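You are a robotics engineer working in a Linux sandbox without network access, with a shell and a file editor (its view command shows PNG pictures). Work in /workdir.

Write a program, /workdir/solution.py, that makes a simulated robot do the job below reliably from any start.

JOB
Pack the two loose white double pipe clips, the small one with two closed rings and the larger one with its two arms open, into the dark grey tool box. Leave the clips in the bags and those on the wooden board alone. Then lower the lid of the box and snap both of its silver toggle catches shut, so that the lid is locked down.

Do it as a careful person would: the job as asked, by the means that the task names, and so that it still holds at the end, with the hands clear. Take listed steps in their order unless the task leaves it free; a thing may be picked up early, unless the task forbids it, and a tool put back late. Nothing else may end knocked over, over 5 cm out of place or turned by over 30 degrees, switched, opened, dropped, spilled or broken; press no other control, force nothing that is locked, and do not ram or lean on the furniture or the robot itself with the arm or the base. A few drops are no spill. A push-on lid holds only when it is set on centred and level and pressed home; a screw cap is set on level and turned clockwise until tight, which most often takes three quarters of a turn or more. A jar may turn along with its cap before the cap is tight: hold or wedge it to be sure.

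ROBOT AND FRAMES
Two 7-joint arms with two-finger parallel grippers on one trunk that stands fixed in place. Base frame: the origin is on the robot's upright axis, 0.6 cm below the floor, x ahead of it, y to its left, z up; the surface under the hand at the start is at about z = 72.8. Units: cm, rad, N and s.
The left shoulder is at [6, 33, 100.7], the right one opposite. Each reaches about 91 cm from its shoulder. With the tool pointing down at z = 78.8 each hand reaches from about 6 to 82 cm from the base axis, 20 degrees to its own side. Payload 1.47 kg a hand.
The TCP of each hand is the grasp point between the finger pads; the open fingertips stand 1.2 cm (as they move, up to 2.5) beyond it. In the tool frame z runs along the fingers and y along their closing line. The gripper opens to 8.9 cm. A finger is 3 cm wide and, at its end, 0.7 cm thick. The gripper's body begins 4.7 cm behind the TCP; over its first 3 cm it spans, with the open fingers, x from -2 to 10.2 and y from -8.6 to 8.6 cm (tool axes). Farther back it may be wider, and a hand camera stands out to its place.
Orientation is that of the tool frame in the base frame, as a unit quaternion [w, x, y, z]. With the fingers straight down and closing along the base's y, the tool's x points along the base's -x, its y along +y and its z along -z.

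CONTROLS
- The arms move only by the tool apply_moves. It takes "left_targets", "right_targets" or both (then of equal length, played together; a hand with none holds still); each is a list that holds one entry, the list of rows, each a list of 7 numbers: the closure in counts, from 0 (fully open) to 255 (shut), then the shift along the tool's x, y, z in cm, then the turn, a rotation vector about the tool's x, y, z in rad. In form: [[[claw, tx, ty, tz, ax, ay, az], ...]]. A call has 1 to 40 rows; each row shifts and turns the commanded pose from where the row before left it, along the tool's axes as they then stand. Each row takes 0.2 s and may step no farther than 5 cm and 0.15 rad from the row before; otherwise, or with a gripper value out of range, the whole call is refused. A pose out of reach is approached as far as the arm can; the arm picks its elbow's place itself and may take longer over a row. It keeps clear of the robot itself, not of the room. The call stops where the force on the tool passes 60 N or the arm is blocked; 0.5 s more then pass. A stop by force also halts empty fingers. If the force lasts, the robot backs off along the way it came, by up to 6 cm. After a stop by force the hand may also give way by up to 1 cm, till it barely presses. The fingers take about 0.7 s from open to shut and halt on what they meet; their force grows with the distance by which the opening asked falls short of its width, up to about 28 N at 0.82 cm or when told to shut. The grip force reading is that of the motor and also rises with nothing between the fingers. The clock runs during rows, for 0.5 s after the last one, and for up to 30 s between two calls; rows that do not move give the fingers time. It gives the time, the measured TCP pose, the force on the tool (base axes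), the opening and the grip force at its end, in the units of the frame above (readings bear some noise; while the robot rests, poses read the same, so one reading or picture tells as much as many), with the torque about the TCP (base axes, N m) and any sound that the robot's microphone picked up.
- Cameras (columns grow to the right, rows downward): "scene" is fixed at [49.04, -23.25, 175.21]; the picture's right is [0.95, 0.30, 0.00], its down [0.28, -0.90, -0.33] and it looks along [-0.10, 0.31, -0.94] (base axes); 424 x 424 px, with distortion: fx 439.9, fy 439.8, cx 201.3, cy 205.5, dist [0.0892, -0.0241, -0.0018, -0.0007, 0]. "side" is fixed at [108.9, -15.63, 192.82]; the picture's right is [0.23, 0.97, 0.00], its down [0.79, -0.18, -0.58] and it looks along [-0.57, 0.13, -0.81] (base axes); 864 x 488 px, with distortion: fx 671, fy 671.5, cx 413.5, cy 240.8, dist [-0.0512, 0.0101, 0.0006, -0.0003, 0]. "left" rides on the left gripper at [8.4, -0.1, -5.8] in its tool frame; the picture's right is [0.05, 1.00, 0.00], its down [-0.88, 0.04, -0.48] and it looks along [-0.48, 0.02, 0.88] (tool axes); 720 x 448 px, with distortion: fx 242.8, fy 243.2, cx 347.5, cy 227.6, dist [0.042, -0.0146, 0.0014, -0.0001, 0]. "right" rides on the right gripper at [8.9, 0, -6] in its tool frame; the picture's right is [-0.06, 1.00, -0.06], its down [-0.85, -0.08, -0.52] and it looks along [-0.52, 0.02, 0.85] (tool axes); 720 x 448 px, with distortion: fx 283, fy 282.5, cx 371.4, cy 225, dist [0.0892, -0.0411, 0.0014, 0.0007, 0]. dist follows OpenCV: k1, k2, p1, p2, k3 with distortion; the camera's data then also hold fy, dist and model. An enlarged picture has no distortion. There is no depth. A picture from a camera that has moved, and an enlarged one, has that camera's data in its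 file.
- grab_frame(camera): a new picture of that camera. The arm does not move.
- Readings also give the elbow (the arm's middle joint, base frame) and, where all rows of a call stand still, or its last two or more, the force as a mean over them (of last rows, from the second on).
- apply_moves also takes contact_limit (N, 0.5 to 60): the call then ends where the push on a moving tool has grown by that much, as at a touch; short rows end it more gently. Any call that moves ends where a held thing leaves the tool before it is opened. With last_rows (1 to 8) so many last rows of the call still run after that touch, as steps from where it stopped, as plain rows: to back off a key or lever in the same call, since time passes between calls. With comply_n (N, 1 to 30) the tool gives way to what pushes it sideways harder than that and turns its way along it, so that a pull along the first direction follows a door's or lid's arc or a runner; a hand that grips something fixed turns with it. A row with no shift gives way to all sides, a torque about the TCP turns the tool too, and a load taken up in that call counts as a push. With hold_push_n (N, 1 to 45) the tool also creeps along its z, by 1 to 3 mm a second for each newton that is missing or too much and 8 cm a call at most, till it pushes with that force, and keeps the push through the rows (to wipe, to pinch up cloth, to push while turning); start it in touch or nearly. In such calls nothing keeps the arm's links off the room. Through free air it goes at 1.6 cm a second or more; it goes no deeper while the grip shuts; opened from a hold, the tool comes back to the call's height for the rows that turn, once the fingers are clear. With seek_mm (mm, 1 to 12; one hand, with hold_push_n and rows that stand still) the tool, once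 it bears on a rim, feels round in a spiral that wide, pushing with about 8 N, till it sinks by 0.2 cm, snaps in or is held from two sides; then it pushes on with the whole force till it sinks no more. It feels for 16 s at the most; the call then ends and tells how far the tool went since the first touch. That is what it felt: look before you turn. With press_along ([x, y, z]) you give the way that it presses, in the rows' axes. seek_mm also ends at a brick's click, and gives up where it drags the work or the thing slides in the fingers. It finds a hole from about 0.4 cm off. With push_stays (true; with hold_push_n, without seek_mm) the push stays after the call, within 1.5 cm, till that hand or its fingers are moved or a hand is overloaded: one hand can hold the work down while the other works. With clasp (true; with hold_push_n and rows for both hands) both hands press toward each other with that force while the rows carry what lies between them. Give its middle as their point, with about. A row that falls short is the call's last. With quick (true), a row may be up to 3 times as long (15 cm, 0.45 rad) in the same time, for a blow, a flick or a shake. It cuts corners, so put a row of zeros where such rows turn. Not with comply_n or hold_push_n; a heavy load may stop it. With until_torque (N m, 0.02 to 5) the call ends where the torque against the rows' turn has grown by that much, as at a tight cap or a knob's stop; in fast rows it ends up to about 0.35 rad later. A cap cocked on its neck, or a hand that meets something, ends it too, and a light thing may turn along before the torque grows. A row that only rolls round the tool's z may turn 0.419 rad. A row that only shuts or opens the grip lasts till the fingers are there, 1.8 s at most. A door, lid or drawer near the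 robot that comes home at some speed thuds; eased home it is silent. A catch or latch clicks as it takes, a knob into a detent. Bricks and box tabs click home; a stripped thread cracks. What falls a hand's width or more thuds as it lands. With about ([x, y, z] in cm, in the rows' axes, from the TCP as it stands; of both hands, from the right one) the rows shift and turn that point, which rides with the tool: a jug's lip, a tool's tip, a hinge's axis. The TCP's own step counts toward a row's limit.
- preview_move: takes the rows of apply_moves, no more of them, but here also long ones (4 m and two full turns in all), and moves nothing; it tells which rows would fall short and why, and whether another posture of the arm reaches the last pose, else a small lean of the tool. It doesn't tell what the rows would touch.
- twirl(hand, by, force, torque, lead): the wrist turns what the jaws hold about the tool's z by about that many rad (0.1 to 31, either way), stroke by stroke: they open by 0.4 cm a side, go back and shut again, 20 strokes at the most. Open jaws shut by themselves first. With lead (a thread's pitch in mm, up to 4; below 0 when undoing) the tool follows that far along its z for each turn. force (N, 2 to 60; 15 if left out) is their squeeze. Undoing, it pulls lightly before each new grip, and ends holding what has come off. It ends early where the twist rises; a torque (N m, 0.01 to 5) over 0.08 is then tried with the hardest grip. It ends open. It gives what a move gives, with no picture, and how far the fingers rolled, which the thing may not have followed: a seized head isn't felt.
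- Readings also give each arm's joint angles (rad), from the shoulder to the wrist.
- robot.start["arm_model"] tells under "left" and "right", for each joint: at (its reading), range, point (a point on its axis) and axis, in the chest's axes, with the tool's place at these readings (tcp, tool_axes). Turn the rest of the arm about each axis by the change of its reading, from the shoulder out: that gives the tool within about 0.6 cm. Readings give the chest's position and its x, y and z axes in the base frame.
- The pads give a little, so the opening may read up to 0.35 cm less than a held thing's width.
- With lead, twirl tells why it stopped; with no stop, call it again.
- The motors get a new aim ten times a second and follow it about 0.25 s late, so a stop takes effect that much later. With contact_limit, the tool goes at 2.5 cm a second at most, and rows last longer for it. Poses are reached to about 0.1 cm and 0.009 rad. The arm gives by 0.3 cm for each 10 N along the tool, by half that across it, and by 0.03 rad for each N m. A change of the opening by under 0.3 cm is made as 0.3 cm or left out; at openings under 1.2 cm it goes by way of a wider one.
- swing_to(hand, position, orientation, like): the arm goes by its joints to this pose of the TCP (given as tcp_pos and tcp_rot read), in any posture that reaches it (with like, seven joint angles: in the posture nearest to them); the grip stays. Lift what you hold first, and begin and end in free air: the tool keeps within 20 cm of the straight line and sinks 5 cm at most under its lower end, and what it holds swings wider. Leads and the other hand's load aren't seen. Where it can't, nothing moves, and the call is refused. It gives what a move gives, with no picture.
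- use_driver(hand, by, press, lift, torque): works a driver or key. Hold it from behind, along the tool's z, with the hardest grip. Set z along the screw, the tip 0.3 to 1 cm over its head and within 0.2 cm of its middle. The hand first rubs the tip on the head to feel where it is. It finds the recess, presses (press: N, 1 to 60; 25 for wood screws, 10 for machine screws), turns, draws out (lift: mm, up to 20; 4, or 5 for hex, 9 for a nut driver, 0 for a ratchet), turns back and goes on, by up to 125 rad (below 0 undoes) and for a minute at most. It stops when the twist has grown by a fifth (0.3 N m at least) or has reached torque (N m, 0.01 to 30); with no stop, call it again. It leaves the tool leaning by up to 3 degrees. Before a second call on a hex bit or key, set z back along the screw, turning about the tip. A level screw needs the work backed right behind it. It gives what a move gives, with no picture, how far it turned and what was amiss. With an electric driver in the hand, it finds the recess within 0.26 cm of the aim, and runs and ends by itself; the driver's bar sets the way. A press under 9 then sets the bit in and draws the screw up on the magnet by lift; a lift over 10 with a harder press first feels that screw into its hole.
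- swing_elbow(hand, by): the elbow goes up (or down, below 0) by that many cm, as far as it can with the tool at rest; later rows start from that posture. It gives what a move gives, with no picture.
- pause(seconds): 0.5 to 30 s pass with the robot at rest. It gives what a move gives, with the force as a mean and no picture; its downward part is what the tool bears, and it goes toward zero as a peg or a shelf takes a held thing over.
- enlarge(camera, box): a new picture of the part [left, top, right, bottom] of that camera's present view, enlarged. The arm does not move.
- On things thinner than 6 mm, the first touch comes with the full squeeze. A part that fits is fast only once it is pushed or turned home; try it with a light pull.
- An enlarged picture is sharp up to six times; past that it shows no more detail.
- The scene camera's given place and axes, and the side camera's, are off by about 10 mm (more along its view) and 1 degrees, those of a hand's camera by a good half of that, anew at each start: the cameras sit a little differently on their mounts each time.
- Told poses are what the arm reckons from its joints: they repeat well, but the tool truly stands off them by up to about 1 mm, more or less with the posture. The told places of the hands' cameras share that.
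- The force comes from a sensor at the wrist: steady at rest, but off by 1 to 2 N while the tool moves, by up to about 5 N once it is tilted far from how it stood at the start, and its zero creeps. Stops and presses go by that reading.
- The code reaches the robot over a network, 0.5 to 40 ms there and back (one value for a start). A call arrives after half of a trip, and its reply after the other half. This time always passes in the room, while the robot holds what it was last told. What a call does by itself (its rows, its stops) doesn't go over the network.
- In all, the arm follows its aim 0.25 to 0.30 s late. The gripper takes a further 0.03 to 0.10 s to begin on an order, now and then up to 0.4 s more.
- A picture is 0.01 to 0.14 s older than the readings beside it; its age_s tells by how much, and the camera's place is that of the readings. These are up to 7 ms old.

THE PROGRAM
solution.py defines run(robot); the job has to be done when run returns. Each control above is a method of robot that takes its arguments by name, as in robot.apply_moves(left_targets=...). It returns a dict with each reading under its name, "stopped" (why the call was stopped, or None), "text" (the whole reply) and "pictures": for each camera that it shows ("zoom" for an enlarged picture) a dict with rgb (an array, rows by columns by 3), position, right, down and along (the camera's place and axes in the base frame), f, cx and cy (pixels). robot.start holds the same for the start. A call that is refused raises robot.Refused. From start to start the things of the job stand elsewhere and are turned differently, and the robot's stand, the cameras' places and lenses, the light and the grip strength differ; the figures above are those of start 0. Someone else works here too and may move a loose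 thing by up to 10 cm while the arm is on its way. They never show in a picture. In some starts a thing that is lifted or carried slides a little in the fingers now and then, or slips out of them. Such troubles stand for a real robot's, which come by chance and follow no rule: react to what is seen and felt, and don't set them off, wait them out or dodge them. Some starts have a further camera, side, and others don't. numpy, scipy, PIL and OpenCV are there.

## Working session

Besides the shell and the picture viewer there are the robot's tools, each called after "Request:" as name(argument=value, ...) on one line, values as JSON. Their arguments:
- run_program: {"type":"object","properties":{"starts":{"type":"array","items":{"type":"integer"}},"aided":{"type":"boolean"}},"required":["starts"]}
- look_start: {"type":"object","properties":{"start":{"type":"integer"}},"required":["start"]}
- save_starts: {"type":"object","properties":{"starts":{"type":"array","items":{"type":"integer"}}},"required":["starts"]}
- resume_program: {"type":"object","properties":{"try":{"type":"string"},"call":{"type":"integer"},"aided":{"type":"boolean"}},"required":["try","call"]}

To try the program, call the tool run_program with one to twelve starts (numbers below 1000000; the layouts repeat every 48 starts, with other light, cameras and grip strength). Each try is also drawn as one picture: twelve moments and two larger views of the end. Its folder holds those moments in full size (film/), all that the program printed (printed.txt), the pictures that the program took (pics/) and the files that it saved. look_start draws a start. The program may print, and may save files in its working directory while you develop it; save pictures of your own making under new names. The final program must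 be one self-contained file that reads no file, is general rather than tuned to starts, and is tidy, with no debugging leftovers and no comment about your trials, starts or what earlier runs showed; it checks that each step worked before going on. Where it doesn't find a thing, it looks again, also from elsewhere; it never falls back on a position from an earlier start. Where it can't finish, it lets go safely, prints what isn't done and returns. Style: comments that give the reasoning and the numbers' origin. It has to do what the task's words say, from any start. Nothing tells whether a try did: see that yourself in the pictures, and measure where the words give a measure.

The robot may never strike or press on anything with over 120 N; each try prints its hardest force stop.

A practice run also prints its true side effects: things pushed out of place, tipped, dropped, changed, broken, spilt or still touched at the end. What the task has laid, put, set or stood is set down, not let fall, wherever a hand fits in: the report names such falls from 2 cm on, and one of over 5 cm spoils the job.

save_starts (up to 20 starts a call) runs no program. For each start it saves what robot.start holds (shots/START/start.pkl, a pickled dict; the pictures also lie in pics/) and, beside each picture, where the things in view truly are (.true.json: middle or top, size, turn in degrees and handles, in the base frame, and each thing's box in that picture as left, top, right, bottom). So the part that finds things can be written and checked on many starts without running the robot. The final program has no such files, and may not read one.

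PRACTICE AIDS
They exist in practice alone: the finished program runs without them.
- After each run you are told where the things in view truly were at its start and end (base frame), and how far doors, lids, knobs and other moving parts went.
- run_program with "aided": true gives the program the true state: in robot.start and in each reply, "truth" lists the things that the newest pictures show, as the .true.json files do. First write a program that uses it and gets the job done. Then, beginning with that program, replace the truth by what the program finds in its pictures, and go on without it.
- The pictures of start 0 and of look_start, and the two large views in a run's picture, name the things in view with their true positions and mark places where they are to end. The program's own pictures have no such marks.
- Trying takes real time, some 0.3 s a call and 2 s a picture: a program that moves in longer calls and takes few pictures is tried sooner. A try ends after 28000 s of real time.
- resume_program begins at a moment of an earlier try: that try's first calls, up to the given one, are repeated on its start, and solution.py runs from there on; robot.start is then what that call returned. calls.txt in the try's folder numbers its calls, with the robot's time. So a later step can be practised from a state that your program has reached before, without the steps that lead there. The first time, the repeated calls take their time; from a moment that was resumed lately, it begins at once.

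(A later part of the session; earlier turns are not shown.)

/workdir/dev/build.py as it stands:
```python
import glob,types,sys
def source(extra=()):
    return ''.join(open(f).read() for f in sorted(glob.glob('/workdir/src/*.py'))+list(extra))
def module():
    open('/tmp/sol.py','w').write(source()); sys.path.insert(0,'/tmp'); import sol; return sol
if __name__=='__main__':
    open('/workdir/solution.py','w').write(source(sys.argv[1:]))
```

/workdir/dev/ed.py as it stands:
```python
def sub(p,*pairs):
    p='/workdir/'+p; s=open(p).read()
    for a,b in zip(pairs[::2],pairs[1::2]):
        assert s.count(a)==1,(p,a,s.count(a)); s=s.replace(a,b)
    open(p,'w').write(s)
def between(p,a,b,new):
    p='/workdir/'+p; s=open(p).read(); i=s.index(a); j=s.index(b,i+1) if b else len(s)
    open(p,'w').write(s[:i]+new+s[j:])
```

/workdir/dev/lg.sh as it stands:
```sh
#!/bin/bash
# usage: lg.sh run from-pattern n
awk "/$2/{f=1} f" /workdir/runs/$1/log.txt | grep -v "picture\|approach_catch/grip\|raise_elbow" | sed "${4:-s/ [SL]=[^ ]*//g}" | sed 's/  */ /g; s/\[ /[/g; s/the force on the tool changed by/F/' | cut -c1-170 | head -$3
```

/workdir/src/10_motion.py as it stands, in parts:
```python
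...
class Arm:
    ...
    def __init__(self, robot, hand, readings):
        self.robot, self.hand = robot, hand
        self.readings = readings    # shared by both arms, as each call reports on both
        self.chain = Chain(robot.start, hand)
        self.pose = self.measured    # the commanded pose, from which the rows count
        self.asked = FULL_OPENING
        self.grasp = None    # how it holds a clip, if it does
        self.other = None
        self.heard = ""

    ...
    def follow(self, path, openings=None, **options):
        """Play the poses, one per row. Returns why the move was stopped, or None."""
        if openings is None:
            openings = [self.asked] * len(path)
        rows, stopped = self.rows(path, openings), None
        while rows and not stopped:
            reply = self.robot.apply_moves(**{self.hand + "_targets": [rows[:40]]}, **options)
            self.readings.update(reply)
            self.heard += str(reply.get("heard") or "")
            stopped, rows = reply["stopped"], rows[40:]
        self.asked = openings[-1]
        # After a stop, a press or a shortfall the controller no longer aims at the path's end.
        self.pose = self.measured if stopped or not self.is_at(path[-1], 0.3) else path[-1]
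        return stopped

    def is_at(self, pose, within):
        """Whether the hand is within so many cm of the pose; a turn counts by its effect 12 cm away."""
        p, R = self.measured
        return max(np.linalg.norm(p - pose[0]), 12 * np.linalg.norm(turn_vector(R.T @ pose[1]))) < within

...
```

Request:
run_program(starts=[27], aided=true)

```text
start 27: the program ran to its end; ended at 265 s after 154 calls; force stops 0; side effects: none; picture: runs/017_start27/film.png
truly, at the start (base frame, cm): small double pipe clip middle [49.0, -22.7, 78.7], turned 51.0 degrees; tool box top [53.4, 37.4, 78.4], turned -76.0 degrees; large double pipe clip middle [71.5, -25.9, 78.8], turned 80.0 degrees; tool box lid middle [70.6, 41.8, 100.1], turned to 105.0 degrees (shut 0.0, open 105.0); left tool box catch middle [37.3, 45.2, 87.5], turned to 80.0 degrees (shut 0.0, open 80.0); right tool box catch middle [43.1, 22.9, 87.5], turned to 80.0 degrees (shut 0.0, open 80.0)
truly, at the end (base frame, cm): small double pipe clip middle [58.8, 28.3, 79.1], turned 72.0 degrees; tool box top [53.2, 37.1, 78.4], turned -74.0 degrees; large double pipe clip middle [55.2, 27.7, 79.2], turned 73.0 degrees; tool box lid middle [52.8, 37.0, 94.2], turned to -0.0 degrees (shut 0.0, open 105.0); left tool box catch middle [39.0, 45.0, 90.2], turned to 0.0 degrees (shut 0.0, open 80.0); right tool box catch middle [45.3, 22.9, 90.2], turned to 0.0 degrees (shut 0.0, open 80.0); tool box middle [53.2, 37.1, 84.0], turned -74.0 degrees
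truly, parts that move: tool box lid turns from 0 (shut) to 105 (open) degrees: 105 at the start, -0 to 105 on the way, -0 at the end; left tool box catch turns from 0 (shut) to 80 (open) degrees: 80 at the start, 0 to 80 on the way, 0 at the end; right tool box catch turns from 0 (shut) to 80 (open) degrees: 80 at the start, 0 to 80 on the way, 0 at the end; small loose clip right lid turns from 0 (shut) to 150 (open) degrees: -0 at the start, -0 to -0 on the way, -0 at the end; small clip jaw turns from -5 (shut) to 20 (open) degrees: -5 at the start, -5 to -5 on the way, -5 at the end; small loose clip left lid turns from 0 (shut) to 150 (open) degrees: -0 at the start, -0 to -0 on the way, -0 at the end; small clip jaw turns from -5 (shut) to 20 (open) degrees: -5 at the start, -5 to -5 on the way, -5 at the end; small clip jaw turns from -5 (shut) to 20 (open) degrees: -5 at the start, -5 to -5 on the way, -5 at the end
Both clips are in the box, the lid is down and both catches have clicked shut.
```

```bash
cd /workdir && dev/lg.sh 017_start27 'lower_lid' 100
```

```text
66 t103 lower_lid/inspect_box/aim L 3 [38.7 50.59 125.42] F [0.2 0.2 0.2] op 8.88 
68 t106 lower_lid/inspect_box/aim R 8 [40.25 12.14 121.36] F [-4.6 0.1 1.2] op 8.88 
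 > refit_box [53.48 37.46 14.59 40.93 12.07 104.77] z78.06 sup 0.90 (0.1s)
72 t110 approach_lid/park/aim R 15 [34.44 -39.07 126.96] F [-5.3 0.7 0.9] op 8.88 
75 t114 lower_lid/approach_lid L 8 [58.96 60.21 110.59] F [0. 0.1 0.6] op 8.88 
 > refit_box [53.38 37.58 14.79 40.94 12.09 105.88] z78.06 sup 0.70 (0.1s)
78 t115 lower_lid/take_lid/grip L 1 [58.95 60.21 110.59] F [-0.1 0.2 0.5] op 3.0 
79 t118 lower_lid/take_lid L 3 [62.85 60.74 106.12] F [-0.1 -0.1 0.2] op 3.0 
80 t119 lower_lid/take_lid/grip L 1 [62.83 60.79 106.1 ] F [-0.3 1.5 0.4] op 0.4 
81 t126 lower_lid/swing_lid L 13 [49.58 57.34 103.58] F [1. 1.3 2.3] op 0.4 B=53.3,37.3,-75.0,0 lid=55.7
83 t129 lower_lid/inspect_box/aim R 14 [40.35 12.21 121.37] F [-5.3 0.1 1.1] op 8.88 lid=55.5
 > refit_box [53.42 37.3 14.94 40.93 12.07 55.94] z78.06 sup 0.76 (0.1s)
87 t134 lower_lid/approach_lid R 20 [63.52 12.94 105.54] F [-5.9 0.9 0.6] op 8.88 lid=55.2
88 t135 lower_lid/take_lid/grip R 1 [63.51 12.96 105.57] F [-5.8 0.9 0.8] op 8.88 
89 t138 lower_lid/take_lid R 3 [61.94 18.83 105.61] F [-5.5 0.7 0.6] op 8.88 B=53.4,37.3,-75.0,0
90 t139 lower_lid/take_lid/grip R 1 [62.05 18.78 105.59] F [-4.2 1. 0.4] op 5.31 lid=55.4
91 t141 lower_lid/leave_lid/grip L 1 [49.47 57.32 103.53] F [-0.2 0. 0.9] op 3.0 lid=55.5
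92 t144 lower_lid/leave_lid L 5 [43.61 56.31 103.4 ] F [-0.2 0.1 0.8] op 3.0 
94 t148 lower_lid/park/aim L 15 [35.96 42.62 121.56] F [-0.1 -0.2 0. ] op 3.0 B=53.3,37.2,-75.0,0
95 t154 lower_lid/swing_lid R 11 [53.69 16.56 96.63] F [-5.8 -1.2 0.4] op 5.31 B=53.2,37.3,-75.0,0 lid=13.2
96 t154 lower_lid/leave_lid/grip R 1 [53.61 16.69 96.53] F [-6.8 1.7 -2.1] op 5.92 lid=12.0
97 t160 lower_lid/leave_lid R 19 [53.93 12.61 97.49] F [-4.5 -0.2 0.5] op 8.88 HEARD:click lid=-0.0
99 t161 snap/inspect_box/aim L 3 [38.77 50.39 125.43] F [-0.2 0.1 0.2] op 3.0 
101 t170 snap/inspect_box/aim R 40 [42.83 5.98 124.56] F [-4.3 0. 1.3] op 8.88 
102 t171 snap/inspect_box/aim R 2 [40.34 11.93 121.42] F [-4.8 -0.4 1.2] op 8.88 
 > refit_box [53.21 37.24 15.3 40.94 12.08 0.02] z78.06 sup 0.95 (0.1s)
106 t172 approach_catch/park/aim L 3 [35.93 42.6 121.48] F [-0.1 0.3 0.8] op 3.0 
110 t185 snap/approach_catch R 40 [37.95 16.62 130.31] F [-2.2 1. 0.6] op 0.0 
111 t188 snap/approach_catch R 12 [35.41 20.44 90.74] F [-2.5 0.6 0.8] op 0.0 
113 t191 snap/approach_catch L 10 [61.37 27.5 101.82] F [-0.4 0.2 0.2] op 0.0 
 > approach_catch z [0. 0.64 -0.76] holder [0.28 0.13 0.48] z [0. 0. -1.] (1.4s)
115 t196 snap/feel L 24 [61.42 27.5 97.92] F [-0.3 -0.1 0.7] op 0.0 STOP:F 
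 > feel 0.03 (0.0s)
116 t197 snap/bear_down L 5 [61.4 27.49 97.91] F [-7.6 2.5 42. ] op 0.0 B=53.3,37.3,-75.0,0
117 t205 snap R 26 [42.05 22.35 92.33] F [-9.1 -2.6 -2. ] op 0.0 B=53.3,37.2,-75.0,0 cr=2.8
118 t205 snap R 1 [42.24 22.39 92.42] F [-9. -2.9 -2.6] op 0.0 HEARD:click B=53.4,37.2,-75.0,0 cr=0.7
119 t207 snap/ease_off R 2 [39.81 21.63 92.9 ] F [-1.9 0.7 1. ] op 0.0 cr=0.0
120 t208 snap/ease_off R 1 [39.28 21.54 92.67] F [-2. 0.7 0.7] op 0.0 
121 t209 snap/ease_off L 2 [60.96 27.61 98.7 ] F [-0.1 -0.1 -0.2] op 0.0 B=53.3,37.2,-75.0,0
122 t210 snap/ease_off L 2 [61.42 27.53 101.92] F [-0.3 -0.1 0.2] op 0.0 
124 t212 snap/inspect_box/aim L 10 [38.57 50.29 125.51] F [-0.6 0. 0.4] op 0.0 
125 t214 snap/inspect_box/grip L 1 [38.57 50.27 125.55] F [-0.4 0.3 0.7] op 8.88 
127 t220 snap/inspect_box/aim R 24 [40.06 11.98 121.39] F [-4.6 0.1 1. ] op 0.0 
128 t221 snap/inspect_box/grip R 1 [40.04 11.96 121.39] F [-4.8 0. 1. ] op 8.88 
 > refit_box [53.26 37.21 15.29 40.96 12.08 -0. ] z78.06 sup 0.88 (0.1s)
132 t223 approach_catch/park/aim L 3 [36.01 42.63 121.72] F [0.2 0.4 0.7] op 8.88 
136 t231 snap/approach_catch R 20 [29.2 42.97 91.04] F [-3.6 -0.4 1. ] op 0.0 
138 t232 snap/approach_catch R 2 [29.13 42.8 91.35] F [-3.3 -0.4 0.9] op 0.0 
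140 t235 snap/approach_catch L 9 [54.75 49.43 102.22] F [-0.4 0. 0.2] op 0.0 
 > approach_catch z [-0.48 0.39 -0.79] holder [-0.28 0.12 0.49] z [-0.01 0.24 -0.97] (1.2s)
142 t240 snap/feel L 24 [54.77 49.46 98.22] F [-0.7 -0.1 1. ] op 0.0 STOP:F 
 > feel 0.04 (0.0s)
143 t241 snap/bear_down L 5 [54.8 49.46 98.2 ] F [-11.2 -3.4 41. ] op 0.0 B=53.3,37.3,-75.0,0
144 t248 snap R 26 [36.33 44.14 93.08] F [-8.3 -3.8 -1.5] op 0.0 B=53.5,37.4,-75.0,0 cl=2.8
145 t249 snap R 1 [36.5 44.2 93.11] F [-9.4 -4. -2.2] op 0.0 HEARD:click cl=0.7
146 t251 snap/ease_off R 2 [34.03 43.37 93.44] F [-3.3 -0.3 1. ] op 0.0 cl=0.0
147 t252 snap/ease_off R 1 [33.52 43.34 93.21] F [-3.3 -0.8 1.1] op 0.0 
148 t253 snap/ease_off L 2 [54.5 49.33 98.8 ] F [-0.1 0.1 0.3] op 0.0 B=53.2,37.1,-74.0,0
149 t254 snap/ease_off L 2 [54.68 49.53 102.27] F [-0.2 0. 0.4] op 0.0 
151 t256 clear_hands/park/aim L 8 [35.79 42.59 121.63] F [-0.5 -0.2 0.2] op 0.0 
153 t264 clear_hands/park/aim R 36 [34.85 -38.98 126.78] F [-5.2 0.5 1.2] op 0.0 
## Both clips are in the box, the lid is down and both catches have clicked shut.
END {'S': ((58.8, 28.3, 79.1), 72.0, 0), 'B': ((53.2, 37.1), -74.0, 0), 'L': ((55.2, 27.7, 79.2), 73.0, 0), 'lid': -0.0, 'cl': 0.0, 'cr': 0.0} cpu 23
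```

Request:
run_program(starts=[7,19,23,22,16], aided=true)

```text
start 7: the program ran to its end; ended at 284 s after 167 calls; force stops 0; side effects: none; picture: runs/018_start7/film.png
truly, at the start (base frame, cm): small double pipe clip middle [46.7, -33.6, 72.6], turned -91.0 degrees; tool box top [50.2, -5.7, 72.3], turned 66.0 degrees; large double pipe clip middle [61.9, -42.7, 72.7], turned -74.0 degrees; tool box lid middle [35.8, 0.6, 92.1], turned to 105.0 degrees (shut 0.0, open 105.0); left tool box catch middle [57.2, -19.7, 81.0], turned to 80.0 degrees (shut 0.0, open 80.0); right tool box catch middle [65.2, -1.3, 81.0], turned to 80.0 degrees (shut 0.0, open 80.0)
truly, at the end (base frame, cm): small double pipe clip middle [47.6, -12.9, 73.0], turned 98.0 degrees; tool box top [50.7, -5.6, 72.3], turned 68.0 degrees; large double pipe clip middle [49.9, -2.9, 73.1], turned 98.0 degrees; tool box lid middle [51.0, -5.8, 87.3], turned to -0.0 degrees (shut 0.0, open 105.0); left tool box catch middle [56.2, -18.7, 83.6], turned to 0.0 degrees (shut 0.0, open 80.0); right tool box catch middle [63.7, -0.1, 83.6], turned to 0.0 degrees (shut 0.0, open 80.0)
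truly, parts that move: tool box lid turns from 0 (shut) to 105 (open) degrees: 105 at the start, -0 to 105 on the way, -0 at the end; left tool box catch turns from 0 (shut) to 80 (open) degrees: 80 at the start, 0 to 80 on the way, 0 at the end; right tool box catch turns from 0 (shut) to 80 (open) degrees: 80 at the start, 0 to 80 on the way, 0 at the end; small loose clip right lid turns from 0 (shut) to 150 (open) degrees: -0 at the start, -0 to -0 on the way, -0 at the end; small loose clip left lid turns from 0 (shut) to 150 (open) degrees: -0 at the start, -0 to -0 on the way, -0 at the end; small clip jaw turns from -5 (shut) to 20 (open) degrees: -5 at the start, -5 to -5 on the way, -5 at the end; large loose clip left lid turns from 0 (shut) to 150 (open) degrees: 97 at the start, 97 to 97 on the way, 97 at the end; large clip jaw turns from -5 (shut) to 20 (open) degrees: -5 at the start, -5 to -5 on the way, -5 at the end
Setback: a catch did not click.
Both clips are in the box, the lid is down and both catches have clicked shut.

start 19: the program ran to its end; ended at 229 s after 143 calls; force stops 0; side effects: none; picture: runs/018_start19/film.png
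truly, at the start (base frame, cm): small double pipe clip middle [58.9, -17.2, 71.5], turned -109.0 degrees; tool box top [49.3, 27.9, 71.2], turned -80.0 degrees; large double pipe clip middle [46.6, -31.5, 71.6], turned 64.0 degrees; tool box lid middle [65.5, 30.8, 91.2], turned to 105.0 degrees (shut 0.0, open 105.0); left tool box catch middle [34.9, 36.3, 79.4], turned to 80.0 degrees (shut 0.0, open 80.0); right tool box catch middle [38.7, 15.1, 79.4], turned to 80.0 degrees (shut 0.0, open 80.0)
truly, at the end (base frame, cm): small double pipe clip middle [51.6, 19.0, 71.9], turned -110.0 degrees; tool box top [50.1, 27.8, 71.2], turned -79.0 degrees; large double pipe clip middle [46.2, 27.2, 71.9], turned -169.0 degrees; tool box lid middle [49.7, 27.7, 85.4], turned to -0.0 degrees (shut 0.0, open 105.0); left tool box catch middle [37.5, 36.4, 81.9], turned to 0.0 degrees (shut 0.0, open 80.0); right tool box catch middle [41.5, 15.2, 81.9], turned to 0.0 degrees (shut 0.0, open 80.0)
truly, parts that move: tool box lid turns from 0 (shut) to 105 (open) degrees: 105 at the start, -0 to 105 on the way, -0 at the end; left tool box catch turns from 0 (shut) to 80 (open) degrees: 80 at the start, 0 to 80 on the way, 0 at the end; right tool box catch turns from 0 (shut) to 80 (open) degrees: 80 at the start, 0 to 80 on the way, 0 at the end; large loose clip left lid turns from 0 (shut) to 150 (open) degrees: 97 at the start, 96.8 to 97 on the way, 96.9 at the end; large clip jaw turns from -5 (shut) to 20 (open) degrees: -5 at the start, -5 to -5 on the way, -5 at the end; large clip jaw turns from -5 (shut) to 20 (open) degrees: -5 at the start, -5 to -5 on the way, -5 at the end; large loose clip right lid turns from 0 (shut) to 150 (open) degrees: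 70 at the start, 70 to 70.2 on the way, 70 at the end; small loose clip right lid turns from 0 (shut) to 150 (open) degrees: -0 at the start, -0 to -0 on the way, -0 at the end
Both clips are in the box, the lid is down and both catches have clicked shut.

start 23: the program ran to its end; ended at 249 s after 141 calls; force stops 0; side effects: none; picture: runs/018_start23/film.png
truly, at the start (base frame, cm): small double pipe clip middle [44.2, -18.1, 79.8], turned 100.0 degrees; tool box top [49.5, 12.9, 79.5], turned -90.0 degrees; large double pipe clip middle [47.0, -34.0, 79.8], turned 164.0 degrees; tool box lid middle [68.7, 12.8, 103.3], turned to 105.0 degrees (shut 0.0, open 105.0); left tool box catch middle [34.7, 25.4, 89.7], turned to 80.0 degrees (shut 0.0, open 80.0); right tool box catch middle [34.6, 0.5, 89.7], turned to 80.0 degrees (shut 0.0, open 80.0)
truly, at the end (base frame, cm): small double pipe clip middle [46.3, 1.6, 80.2], turned -62.0 degrees; tool box top [49.5, 13.0, 79.5], turned -91.0 degrees; large double pipe clip middle [46.6, 13.1, 80.3], turned -31.0 degrees; tool box lid middle [49.0, 13.0, 97.1], turned to -0.0 degrees (shut 0.0, open 105.0); left tool box catch middle [37.4, 25.6, 92.7], turned to 0.0 degrees (shut 0.0, open 80.0); right tool box catch middle [36.9, 0.8, 92.7], turned to 0.0 degrees (shut 0.0, open 80.0)
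truly, parts that move: tool box lid turns from 0 (shut) to 105 (open) degrees: 105 at the start, -0 to 105 on the way, -0 at the end; left tool box catch turns from 0 (shut) to 80 (open) degrees: 80 at the start, 0 to 80 on the way, 0 at the end; right tool box catch turns from 0 (shut) to 80 (open) degrees: 80 at the start, 0 to 80 on the way, 0 at the end; small loose clip left lid turns from 0 (shut) to 150 (open) degrees: -0 at the start, -0 to -0 on the way, -0 at the end; small loose clip right lid turns from 0 (shut) to 150 (open) degrees: -0 at the start, -0 to -0 on the way, -0 at the end; small clip jaw turns from -5 (shut) to 20 (open) degrees: -5 at the start, -5 to -5 on the way, -5 at the end; small clip jaw turns from -5 (shut) to 20 (open) degrees: -5 at the start, -5 to -5 on the way, -5 at the end; large loose clip right lid turns from 0 (shut) to 150 (open) degrees: 70 at the start, 70 to 70 on the way, 70 at the end
Both clips are in the box, the lid is down and both catches have clicked shut.

start 22: the program ran to its end; ended at 282 s after 167 calls; force stops 0; side effects: none; picture: runs/018_start22/film.png
truly, at the start (base frame, cm): small double pipe clip middle [62.2, -26.9, 80.2], turned 142.0 degrees; tool box top [58.1, 11.9, 79.9], turned -84.0 degrees; large double pipe clip middle [47.6, -31.8, 80.3], turned -155.0 degrees; tool box lid middle [77.2, 13.9, 103.8], turned to 105.0 degrees (shut 0.0, open 105.0); left tool box catch middle [42.2, 22.6, 90.3], turned to 80.0 degrees (shut 0.0, open 80.0); right tool box catch middle [44.7, -1.9, 90.3], turned to 80.0 degrees (shut 0.0, open 80.0)
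truly, at the end (base frame, cm): small double pipe clip middle [57.1, 0.6, 80.7], turned 127.0 degrees; tool box top [58.3, 11.7, 79.9], turned -84.0 degrees; large double pipe clip middle [55.9, 11.4, 80.7], turned -25.0 degrees; tool box lid middle [57.8, 11.7, 97.8], turned to -0.0 degrees (shut 0.0, open 105.0); left tool box catch middle [44.9, 22.7, 93.4], turned to 0.0 degrees (shut 0.0, open 80.0); right tool box catch middle [47.4, -1.8, 93.4], turned to 0.0 degrees (shut 0.0, open 80.0)
truly, parts that move: tool box lid turns from 0 (shut) to 105 (open) degrees: 105 at the start, -0 to 105 on the way, -0 at the end; left tool box catch turns from 0 (shut) to 80 (open) degrees: 80 at the start, 0 to 80 on the way, 0 at the end; right tool box catch turns from 0 (shut) to 80 (open) degrees: 80 at the start, 0 to 80 on the way, 0 at the end; small loose clip right lid turns from 0 (shut) to 150 (open) degrees: -0 at the start, -0 to -0 on the way, -0 at the end; small clip jaw turns from -5 (shut) to 20 (open) degrees: -5 at the start, -5 to -5 on the way, -5 at the end; large loose clip left lid turns from 0 (shut) to 150 (open) degrees: 97 at the start, 97 to 97 on the way, 97 at the end; small loose clip left lid turns from 0 (shut) to 150 (open) degrees: -0 at the start, -0 to -0 on the way, -0 at the end; large clip jaw turns from -5 (shut) to 20 (open) degrees: -5 at the start, -5 to -5 on the way, -5 at the end
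Both clips are in the box, the lid is down and both catches have clicked shut.

start 16: the program ran to its end; ended at 261 s after 158 calls; force stops 0; side effects: none; picture: runs/018_start16/film.png
truly, at the start (base frame, cm): small double pipe clip middle [50.2, -9.9, 72.0], turned 135.0 degrees; tool box top [59.9, 16.4, 71.6], turned -83.0 degrees; large double pipe clip middle [55.1, -17.2, 72.0], turned -69.0 degrees; tool box lid middle [75.3, 18.3, 90.8], turned to 105.0 degrees (shut 0.0, open 105.0); left tool box catch middle [46.8, 24.9, 79.8], turned to 80.0 degrees (shut 0.0, open 80.0); right tool box catch middle [49.2, 5.0, 79.8], turned to 80.0 degrees (shut 0.0, open 80.0)
truly, at the end (base frame, cm): small double pipe clip middle [61.4, 8.4, 72.3], turned 98.0 degrees; tool box top [60.1, 16.6, 71.6], turned -83.0 degrees; large double pipe clip middle [59.9, 18.6, 72.4], turned 68.0 degrees; tool box lid middle [59.7, 16.5, 85.7], turned to -0.0 degrees (shut 0.0, open 105.0); left tool box catch middle [48.9, 25.3, 82.2], turned to 0.0 degrees (shut 0.0, open 80.0); right tool box catch middle [51.4, 5.4, 82.2], turned to 0.0 degrees (shut 0.0, open 80.0)
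truly, parts that move: tool box lid turns from 0 (shut) to 105 (open) degrees: 105 at the start, -0 to 105 on the way, -0 at the end; left tool box catch turns from 0 (shut) to 80 (open) degrees: 80 at the start, 0 to 80 on the way, 0 at the end; right tool box catch turns from 0 (shut) to 80 (open) degrees: 80 at the start, 0 to 80 on the way, 0 at the end; small clip jaw turns from -5 (shut) to 20 (open) degrees: -5 at the start, -5 to -5 on the way, -5 at the end; small loose clip right lid turns from 0 (shut) to 150 (open) degrees: -0 at the start, -0 to -0 on the way, -0 at the end; small loose clip left lid turns from 0 (shut) to 150 (open) degrees: -0 at the start, -0 to -0 on the way, -0 at the end; small clip jaw turns from -5 (shut) to 20 (open) degrees: -5 at the start, -5 to -5 on the way, -5 at the end; large loose clip left lid turns from 0 (shut) to 150 (open) degrees: 97 at the start, 96.7 to 97 on the way, 96.7 at the end
Both clips are in the box, the lid is down and both catches have clicked shut.
```

```bash
cd /workdir && dev/lg.sh 018_start7 '> approach_catch' 200 | grep -v "inspect_box\|ease_off\|park\|snap/approach" ; for s in 19 23; do echo == $s; dev/lg.sh 018_start$s '> approach_catch' 200 | grep  "> approach_catch\| snap [LR]\|bear"; done; grep -h PREVIEW runs/018*/log.txt | cut -c1-250
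```

```text
 > approach_catch z [0.69 0.52 -0.5 ] holder [0.28 0.13 0.53] z [0. 0. -1.] (0.3s)
100 t170 snap/feel L 24 [50.15 5.81 91.04] F [-0.1 0. 0. ] op 0.0 STOP:F 
 > feel 0.06 (0.0s)
101 t172 snap/bear_down L 5 [50.33 5.72 91.01] F [-10. 8.6 44.8] op 0.0 B=50.5,-5.5,67.0,0
102 t176 snap R 32 [68.37 -4.17 80.66] F [0. -1.2 0. ] op 0.0 STOP:F B=50.4,-5.6,66.0,0 cr=69.9
## Setback: a catch did not click.
108 t184 regroup/grip L 1 [33.96 40.17 119.14] F [1.7 -1. -1.6] op 8.89 
111 t191 regroup/grip R 1 [34.16 -40.84 118.59] F [-0.7 0.1 0.8] op 8.89 
 > refit_box [50.55 -5.58 156.22 35.82 11.5 -0.01] z71.96 sup 0.97 (0.1s)
 > approach_catch z [0.69 0.52 -0.5 ] holder [0.28 0.13 0.53] z [0. 0. -1.] (0.3s)
127 t214 snap/feel L 24 [50.4 5.43 91.05] F [-0.3 0.3 0.3] op 0.0 STOP:F 
 > feel 0.09 (0.0s)
128 t215 snap/bear_down L 5 [50.48 5.36 91.02] F [-10.4 8.8 45. ] op 0.0 B=50.5,-5.6,66.0,0
129 t224 snap R 32 [66.25 -3.92 85.84] F [14.2 -1.8 -9.3] op 0.0 B=50.5,-5.7,66.0,0 cr=3.2
130 t225 snap R 1 [66.22 -3.92 85.86] F [15.2 -4.3 -12.7] op 0.0 cr=3.0
131 t226 snap R 1 [66.05 -3.86 85.94] F [13.5 -6.9 -15.2] op 0.0 HEARD:click cr=0.7
 > refit_box [50.7 -5.54 157.79 35.81 11.49 -0. ] z71.96 sup 0.97 (0.1s)
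 > approach_catch z [0. 0.39 -0.92] holder [-0.27 0.14 0.54] z [-0.12 -0.21 -0.97] (0.3s)
153 t260 snap/feel L 24 [42.29 -12.46 91.29] F [0.5 -0.3 0.3] op 0.0 STOP:F 
 > feel 0.05 (0.0s)
154 t262 snap/bear_down L 5 [42.36 -12.48 91.27] F [-10.6 8.7 45.2] op 0.0 
155 t269 snap R 27 [59.05 -20.01 86.5 ] F [15.3 -2.5 -8.6] op 0.0 cl=3.2
156 t270 snap R 1 [58.98 -20. 86.54] F [16.9 -4.3 -11.3] op 0.0 cl=3.1 B=50.6,-5.6,68.0,1
157 t270 snap R 1 [58.88 -20.01 86.65] F [19.2 -5.8 -10.3] op 0.0 B=50.6,-5.6,68.0,0 cl=3.0 B=50.6,-5.6,68.0,1
158 t271 snap R 1 [58.85 -20.01 86.68] F [20.2 -8. -9.8] op 0.0 B=50.6,-5.6,68.0,0 cl=2.9 B=50.6,-5.6,68.0,1
159 t272 snap R 1 [58.68 -19.92 86.7 ] F [20.1 -10.4 -8.2] op 0.0 HEARD:click B=50.6,-5.6,68.0,0 cl=0.2 B=50.6,-5.6,68.0,1
## Both clips are in the box, the lid is down and both catches have clicked shut.
END {'S': ((47.6, -12.9, 73.0), 98.0, 0), 'B': ((50.7, -5.6), 68.0, 0), 'L': ((49.9, -2.9, 73.1), 98.0, 0), 'lid': -0.0, 'cl': 0.0, 'cr': 0.0} cpu 21
== 19
 > approach_catch z [0. 0.64 -0.76] holder [0.28 0.13 0.47] z [0. 0. -1.] (0.3s)
100 t156 snap/bear_down L 5 [56.38 17.93 89.08] F [-16.2 5.5 45.1] op 0.0 
101 t163 snap R 27 [37.76 14.63 83.73] F [-7.5 -2.3 0.6] op 0.0 B=49.5,27.8,-79.0,0 cr=3.5
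102 t164 snap R 1 [37.92 14.59 83.73] F [-9.7 -4.5 -1. ] op 0.0 B=49.6,27.8,-79.0,0 cr=3.1
103 t165 snap R 1 [38.15 14.61 83.8 ] F [-8.8 -3.8 -2.8] op 0.0 HEARD:click cr=0.5
 > approach_catch z [-0.48 0.39 -0.79] holder [-0.28 0.13 0.47] z [0. 0. -1.] (0.8s)
128 t200 snap/bear_down L 5 [52.45 39.31 89.08] F [-18.4 -1.2 47.4] op 0.0 
129 t208 snap R 26 [33.97 35.34 84.41] F [-6.2 -1.1 -2.8] op 0.0 B=49.7,27.8,-79.0,0 cl=3.7
130 t208 snap R 1 [34.05 35.36 84.41] F [-8. 0.5 -3.6] op 0.0 cl=3.5
131 t209 snap R 1 [34.1 35.38 84.42] F [-9.1 1.9 -5. ] op 0.0 B=49.8,27.9,-79.0,0 cl=3.4
132 t210 snap R 1 [34.43 35.24 84.46] F [-8.8 1.6 -6.4] op 0.0 B=50.1,27.8,-79.0,0 cl=3.3
133 t211 snap R 1 [34.47 35.25 84.48] F [-11.9 -1.7 -5.8] op 0.0 cl=3.0
134 t211 snap R 1 [34.65 35.31 84.57] F [-11.7 -0.7 -5.9] op 0.0 HEARD:click cl=0.4
== 23
 > approach_catch z [0. 0.64 -0.76] holder [0.28 0.13 0.5 ] z [0. 0. -1.] (0.9s)
104 t182 snap/bear_down L 5 [54.62 0.46 101.07] F [-3.4 4.4 40.9] op 0.0 
105 t189 snap R 26 [33.44 0.74 95.24] F [-11.4 -2.2 -1.9] op 0.0 HEARD:click cr=0.1
 > approach_catch z [-0.25 0.52 -0.81] holder [-0.28 0.1 0.51] z [0.06 0.44 -0.89] (0.7s)
128 t224 snap/bear_down L 5 [54.07 25.13 101.49] F [-10.8 1.6 37.2] op 0.0 
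129 t232 snap R 27 [33.73 25.43 95.69] F [-7.6 -0.6 -5.4] op 0.0 B=49.5,12.9,-91.0,0 cl=2.5
130 t232 snap R 1 [33.97 25.47 95.74] F [-7. 1.7 -5.6] op 0.0 B=49.6,12.9,-91.0,0 cl=0.9
131 t233 snap R 1 [34. 25.46 95.76] F [-8. 3.1 -6.2] op 0.0 HEARD:click cl=0.6
```

```bash
cd /workdir && grep -n "refit_box" runs/018_start7/log.txt; grep -n "^9[0-9] \|^10[0-6] \|^12[0-9] " runs/018_start7/log.txt | cut -c1-200; sed -n 100,104p runs/018_start7/calls.txt; ls runs/018_start7 runs/018_start7/film
```

```text
37:   > refit_box [ 50.08  -5.69 155.89  35.84  11.51 104.88] z71.96 sup 0.83 (0.1s)
65:   > refit_box [ 50.03  -5.63 156.02  35.83  11.52 104.38] z71.96 sup 0.82 (0.1s)
79:   > refit_box [ 50.13  -5.62 156.48  35.83  11.52 105.79] z71.96 sup 0.88 (0.1s)
84:   > refit_box [ 50.26  -5.49 156.1   35.83  11.5  105.22] z71.96 sup 0.89 (0.1s)
95:   > refit_box [ 50.51  -5.4  156.69  35.83  11.51  -0.02] z71.96 sup 0.97 (0.1s)
118:   > refit_box [ 50.55  -5.58 156.22  35.82  11.5   -0.01] z71.96 sup 0.97 (0.1s)
141:   > refit_box [ 50.7   -5.54 157.79  35.81  11.49  -0.  ] z71.96 sup 0.97 (0.1s)
94:90 snap/inspect_box/picture right 
96:92 t156 approach_catch/park/aim L 9 [ 33.87  40.15 119.23] F [ 1.8 -0.7 -1.8] op 8.89    
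97:93 t157 snap/approach_catch/grip L 1 [ 33.88  40.17 119.24] F [ 1.8 -0.5 -1.5] op 0.0    
98:94 t158 snap/approach_catch/grip R 1 [ 53.17 -30.81 120.1 ] F [-0.4 -0.2  0.5] op 0.0    
99:96 t162 snap/approach_catch R 13 [71.38 -5.25 84.09] F [-0.7 -0.8  0.2] op 0.0    
100:98 t166 snap/approach_catch L 13 [50.46  5.5  95.2 ] F [ 0.5  0.3 -0.2] op 0.0    
102:100 t170 snap/feel L 24 [50.15  5.81 91.04] F [-0.1  0.   0. ] op 0.0 STOP:the force on the tool changed by   
104:101 t172 snap/bear_down L 5 [50.33  5.72 91.01] F [-10.    8.6  44.8] op 0.0    S=47.4,-12.6,73.0,97.0,0 B=50.5,-5.5,67.0,0 L=49.8,-2.7,73.1,96.0,0
105:102 t176 snap R 32 [68.37 -4.17 80.66] F [ 0.  -1.2  0. ] op 0.0 STOP:the force on the tool changed by   S=47.2,-12.7,73.0,97.0,0 B=50.4,-5.6,66.0,0 L=49.7,-2.8,73.1,96.0,0 cr=69.9
106:103 t178 snap/ease_off R 3 [68.85 -4.23 86.31] F [-0.8 -0.5  0.2] op 0.0    cr=36.9
107:104 t179 snap/ease_off L 3 [50.26  5.65 92.28] F [ 0.2  0.2 -0.6] op 0.0    
108:105 t180 snap/ease_off L 2 [50.41  5.42 95.25] F [-0.2  0.1 -0.3] op 0.0    
120:120 t201 snap/approach_catch/grip L 1 [ 33.97  40.13 119.16] F [ 1.8 -1.1 -1.7] op 0.0    
121:121 t202 snap/approach_catch/grip R 1 [ 53.61 -30.62 120.15] F [-0.6  0.   0.5] op 0.0    
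122:123 t205 snap/approach_catch R 13 [71.25 -5.72 83.81] F [-0.4 -0.8  0.3] op 0.0    
123:125 t209 snap/approach_catch L 14 [50.38  5.41 94.99] F [ 0.2  0.2 -0.1] op 0.0    
125:127 t214 snap/feel L 24 [50.4   5.43 91.05] F [-0.3  0.3  0.3] op 0.0 STOP:the force on the tool changed by   
127:128 t215 snap/bear_down L 5 [50.48  5.36 91.02] F [-10.4   8.8  45. ] op 0.0    S=47.3,-12.7,73.0,97.0,0 B=50.5,-5.6,66.0,0 L=49.8,-2.8,73.1,96.0,0
128:129 t224 snap R 32 [66.25 -3.92 85.84] F [14.2 -1.8 -9.3] op 0.0    S=47.2,-12.8,73.0,97.0,0 B=50.5,-5.7,66.0,0 L=49.8,-2.9,73.1,96.0,0 cr=3.2
100 170.2 s apply_moves
101 171.8 s apply_moves
102 175.9 s apply_moves
103 177.9 s apply_moves
104 179.0 s apply_moves
runs/018_start7:
calls.txt
film
film.png
log.txt
pics
printed.txt
solution.py
views.pkl

runs/018_start7/film:
00_0s.png
01_23s.png
02_42s.png
03_55s.png
04_75s.png
05_97s.png
06_120s.png
07_151s.png
08_183s.png
09_205s.png
10_255s.png
11_284s.png
```

```bash
cd /workdir && python3 - <<'E'
import sys; sys.path.insert(0,'dev')
from ed import sub
sub('src/10_motion.py',"""        # After a stop, a press or a shortfall the controller no longer aims at the path's end.
        self.pose = self.measured if stopped or not self.is_at(path[-1], 0.3) else path[-1]
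""","""        # Counting on from the measured place keeps errors from adding up. The rows' axes are the commanded ones,
        # except after a stop or a shortfall.
        p, R = self.measured
        self.pose = p, R if stopped or not self.is_at((p, path[-1][1]), 0.3) else path[-1][1]
""","# the commanded pose, from which the rows count","# the pose from which the next rows count")
E
python3 dev/build.py dev/w_log.py
```

```text
(no output)
```

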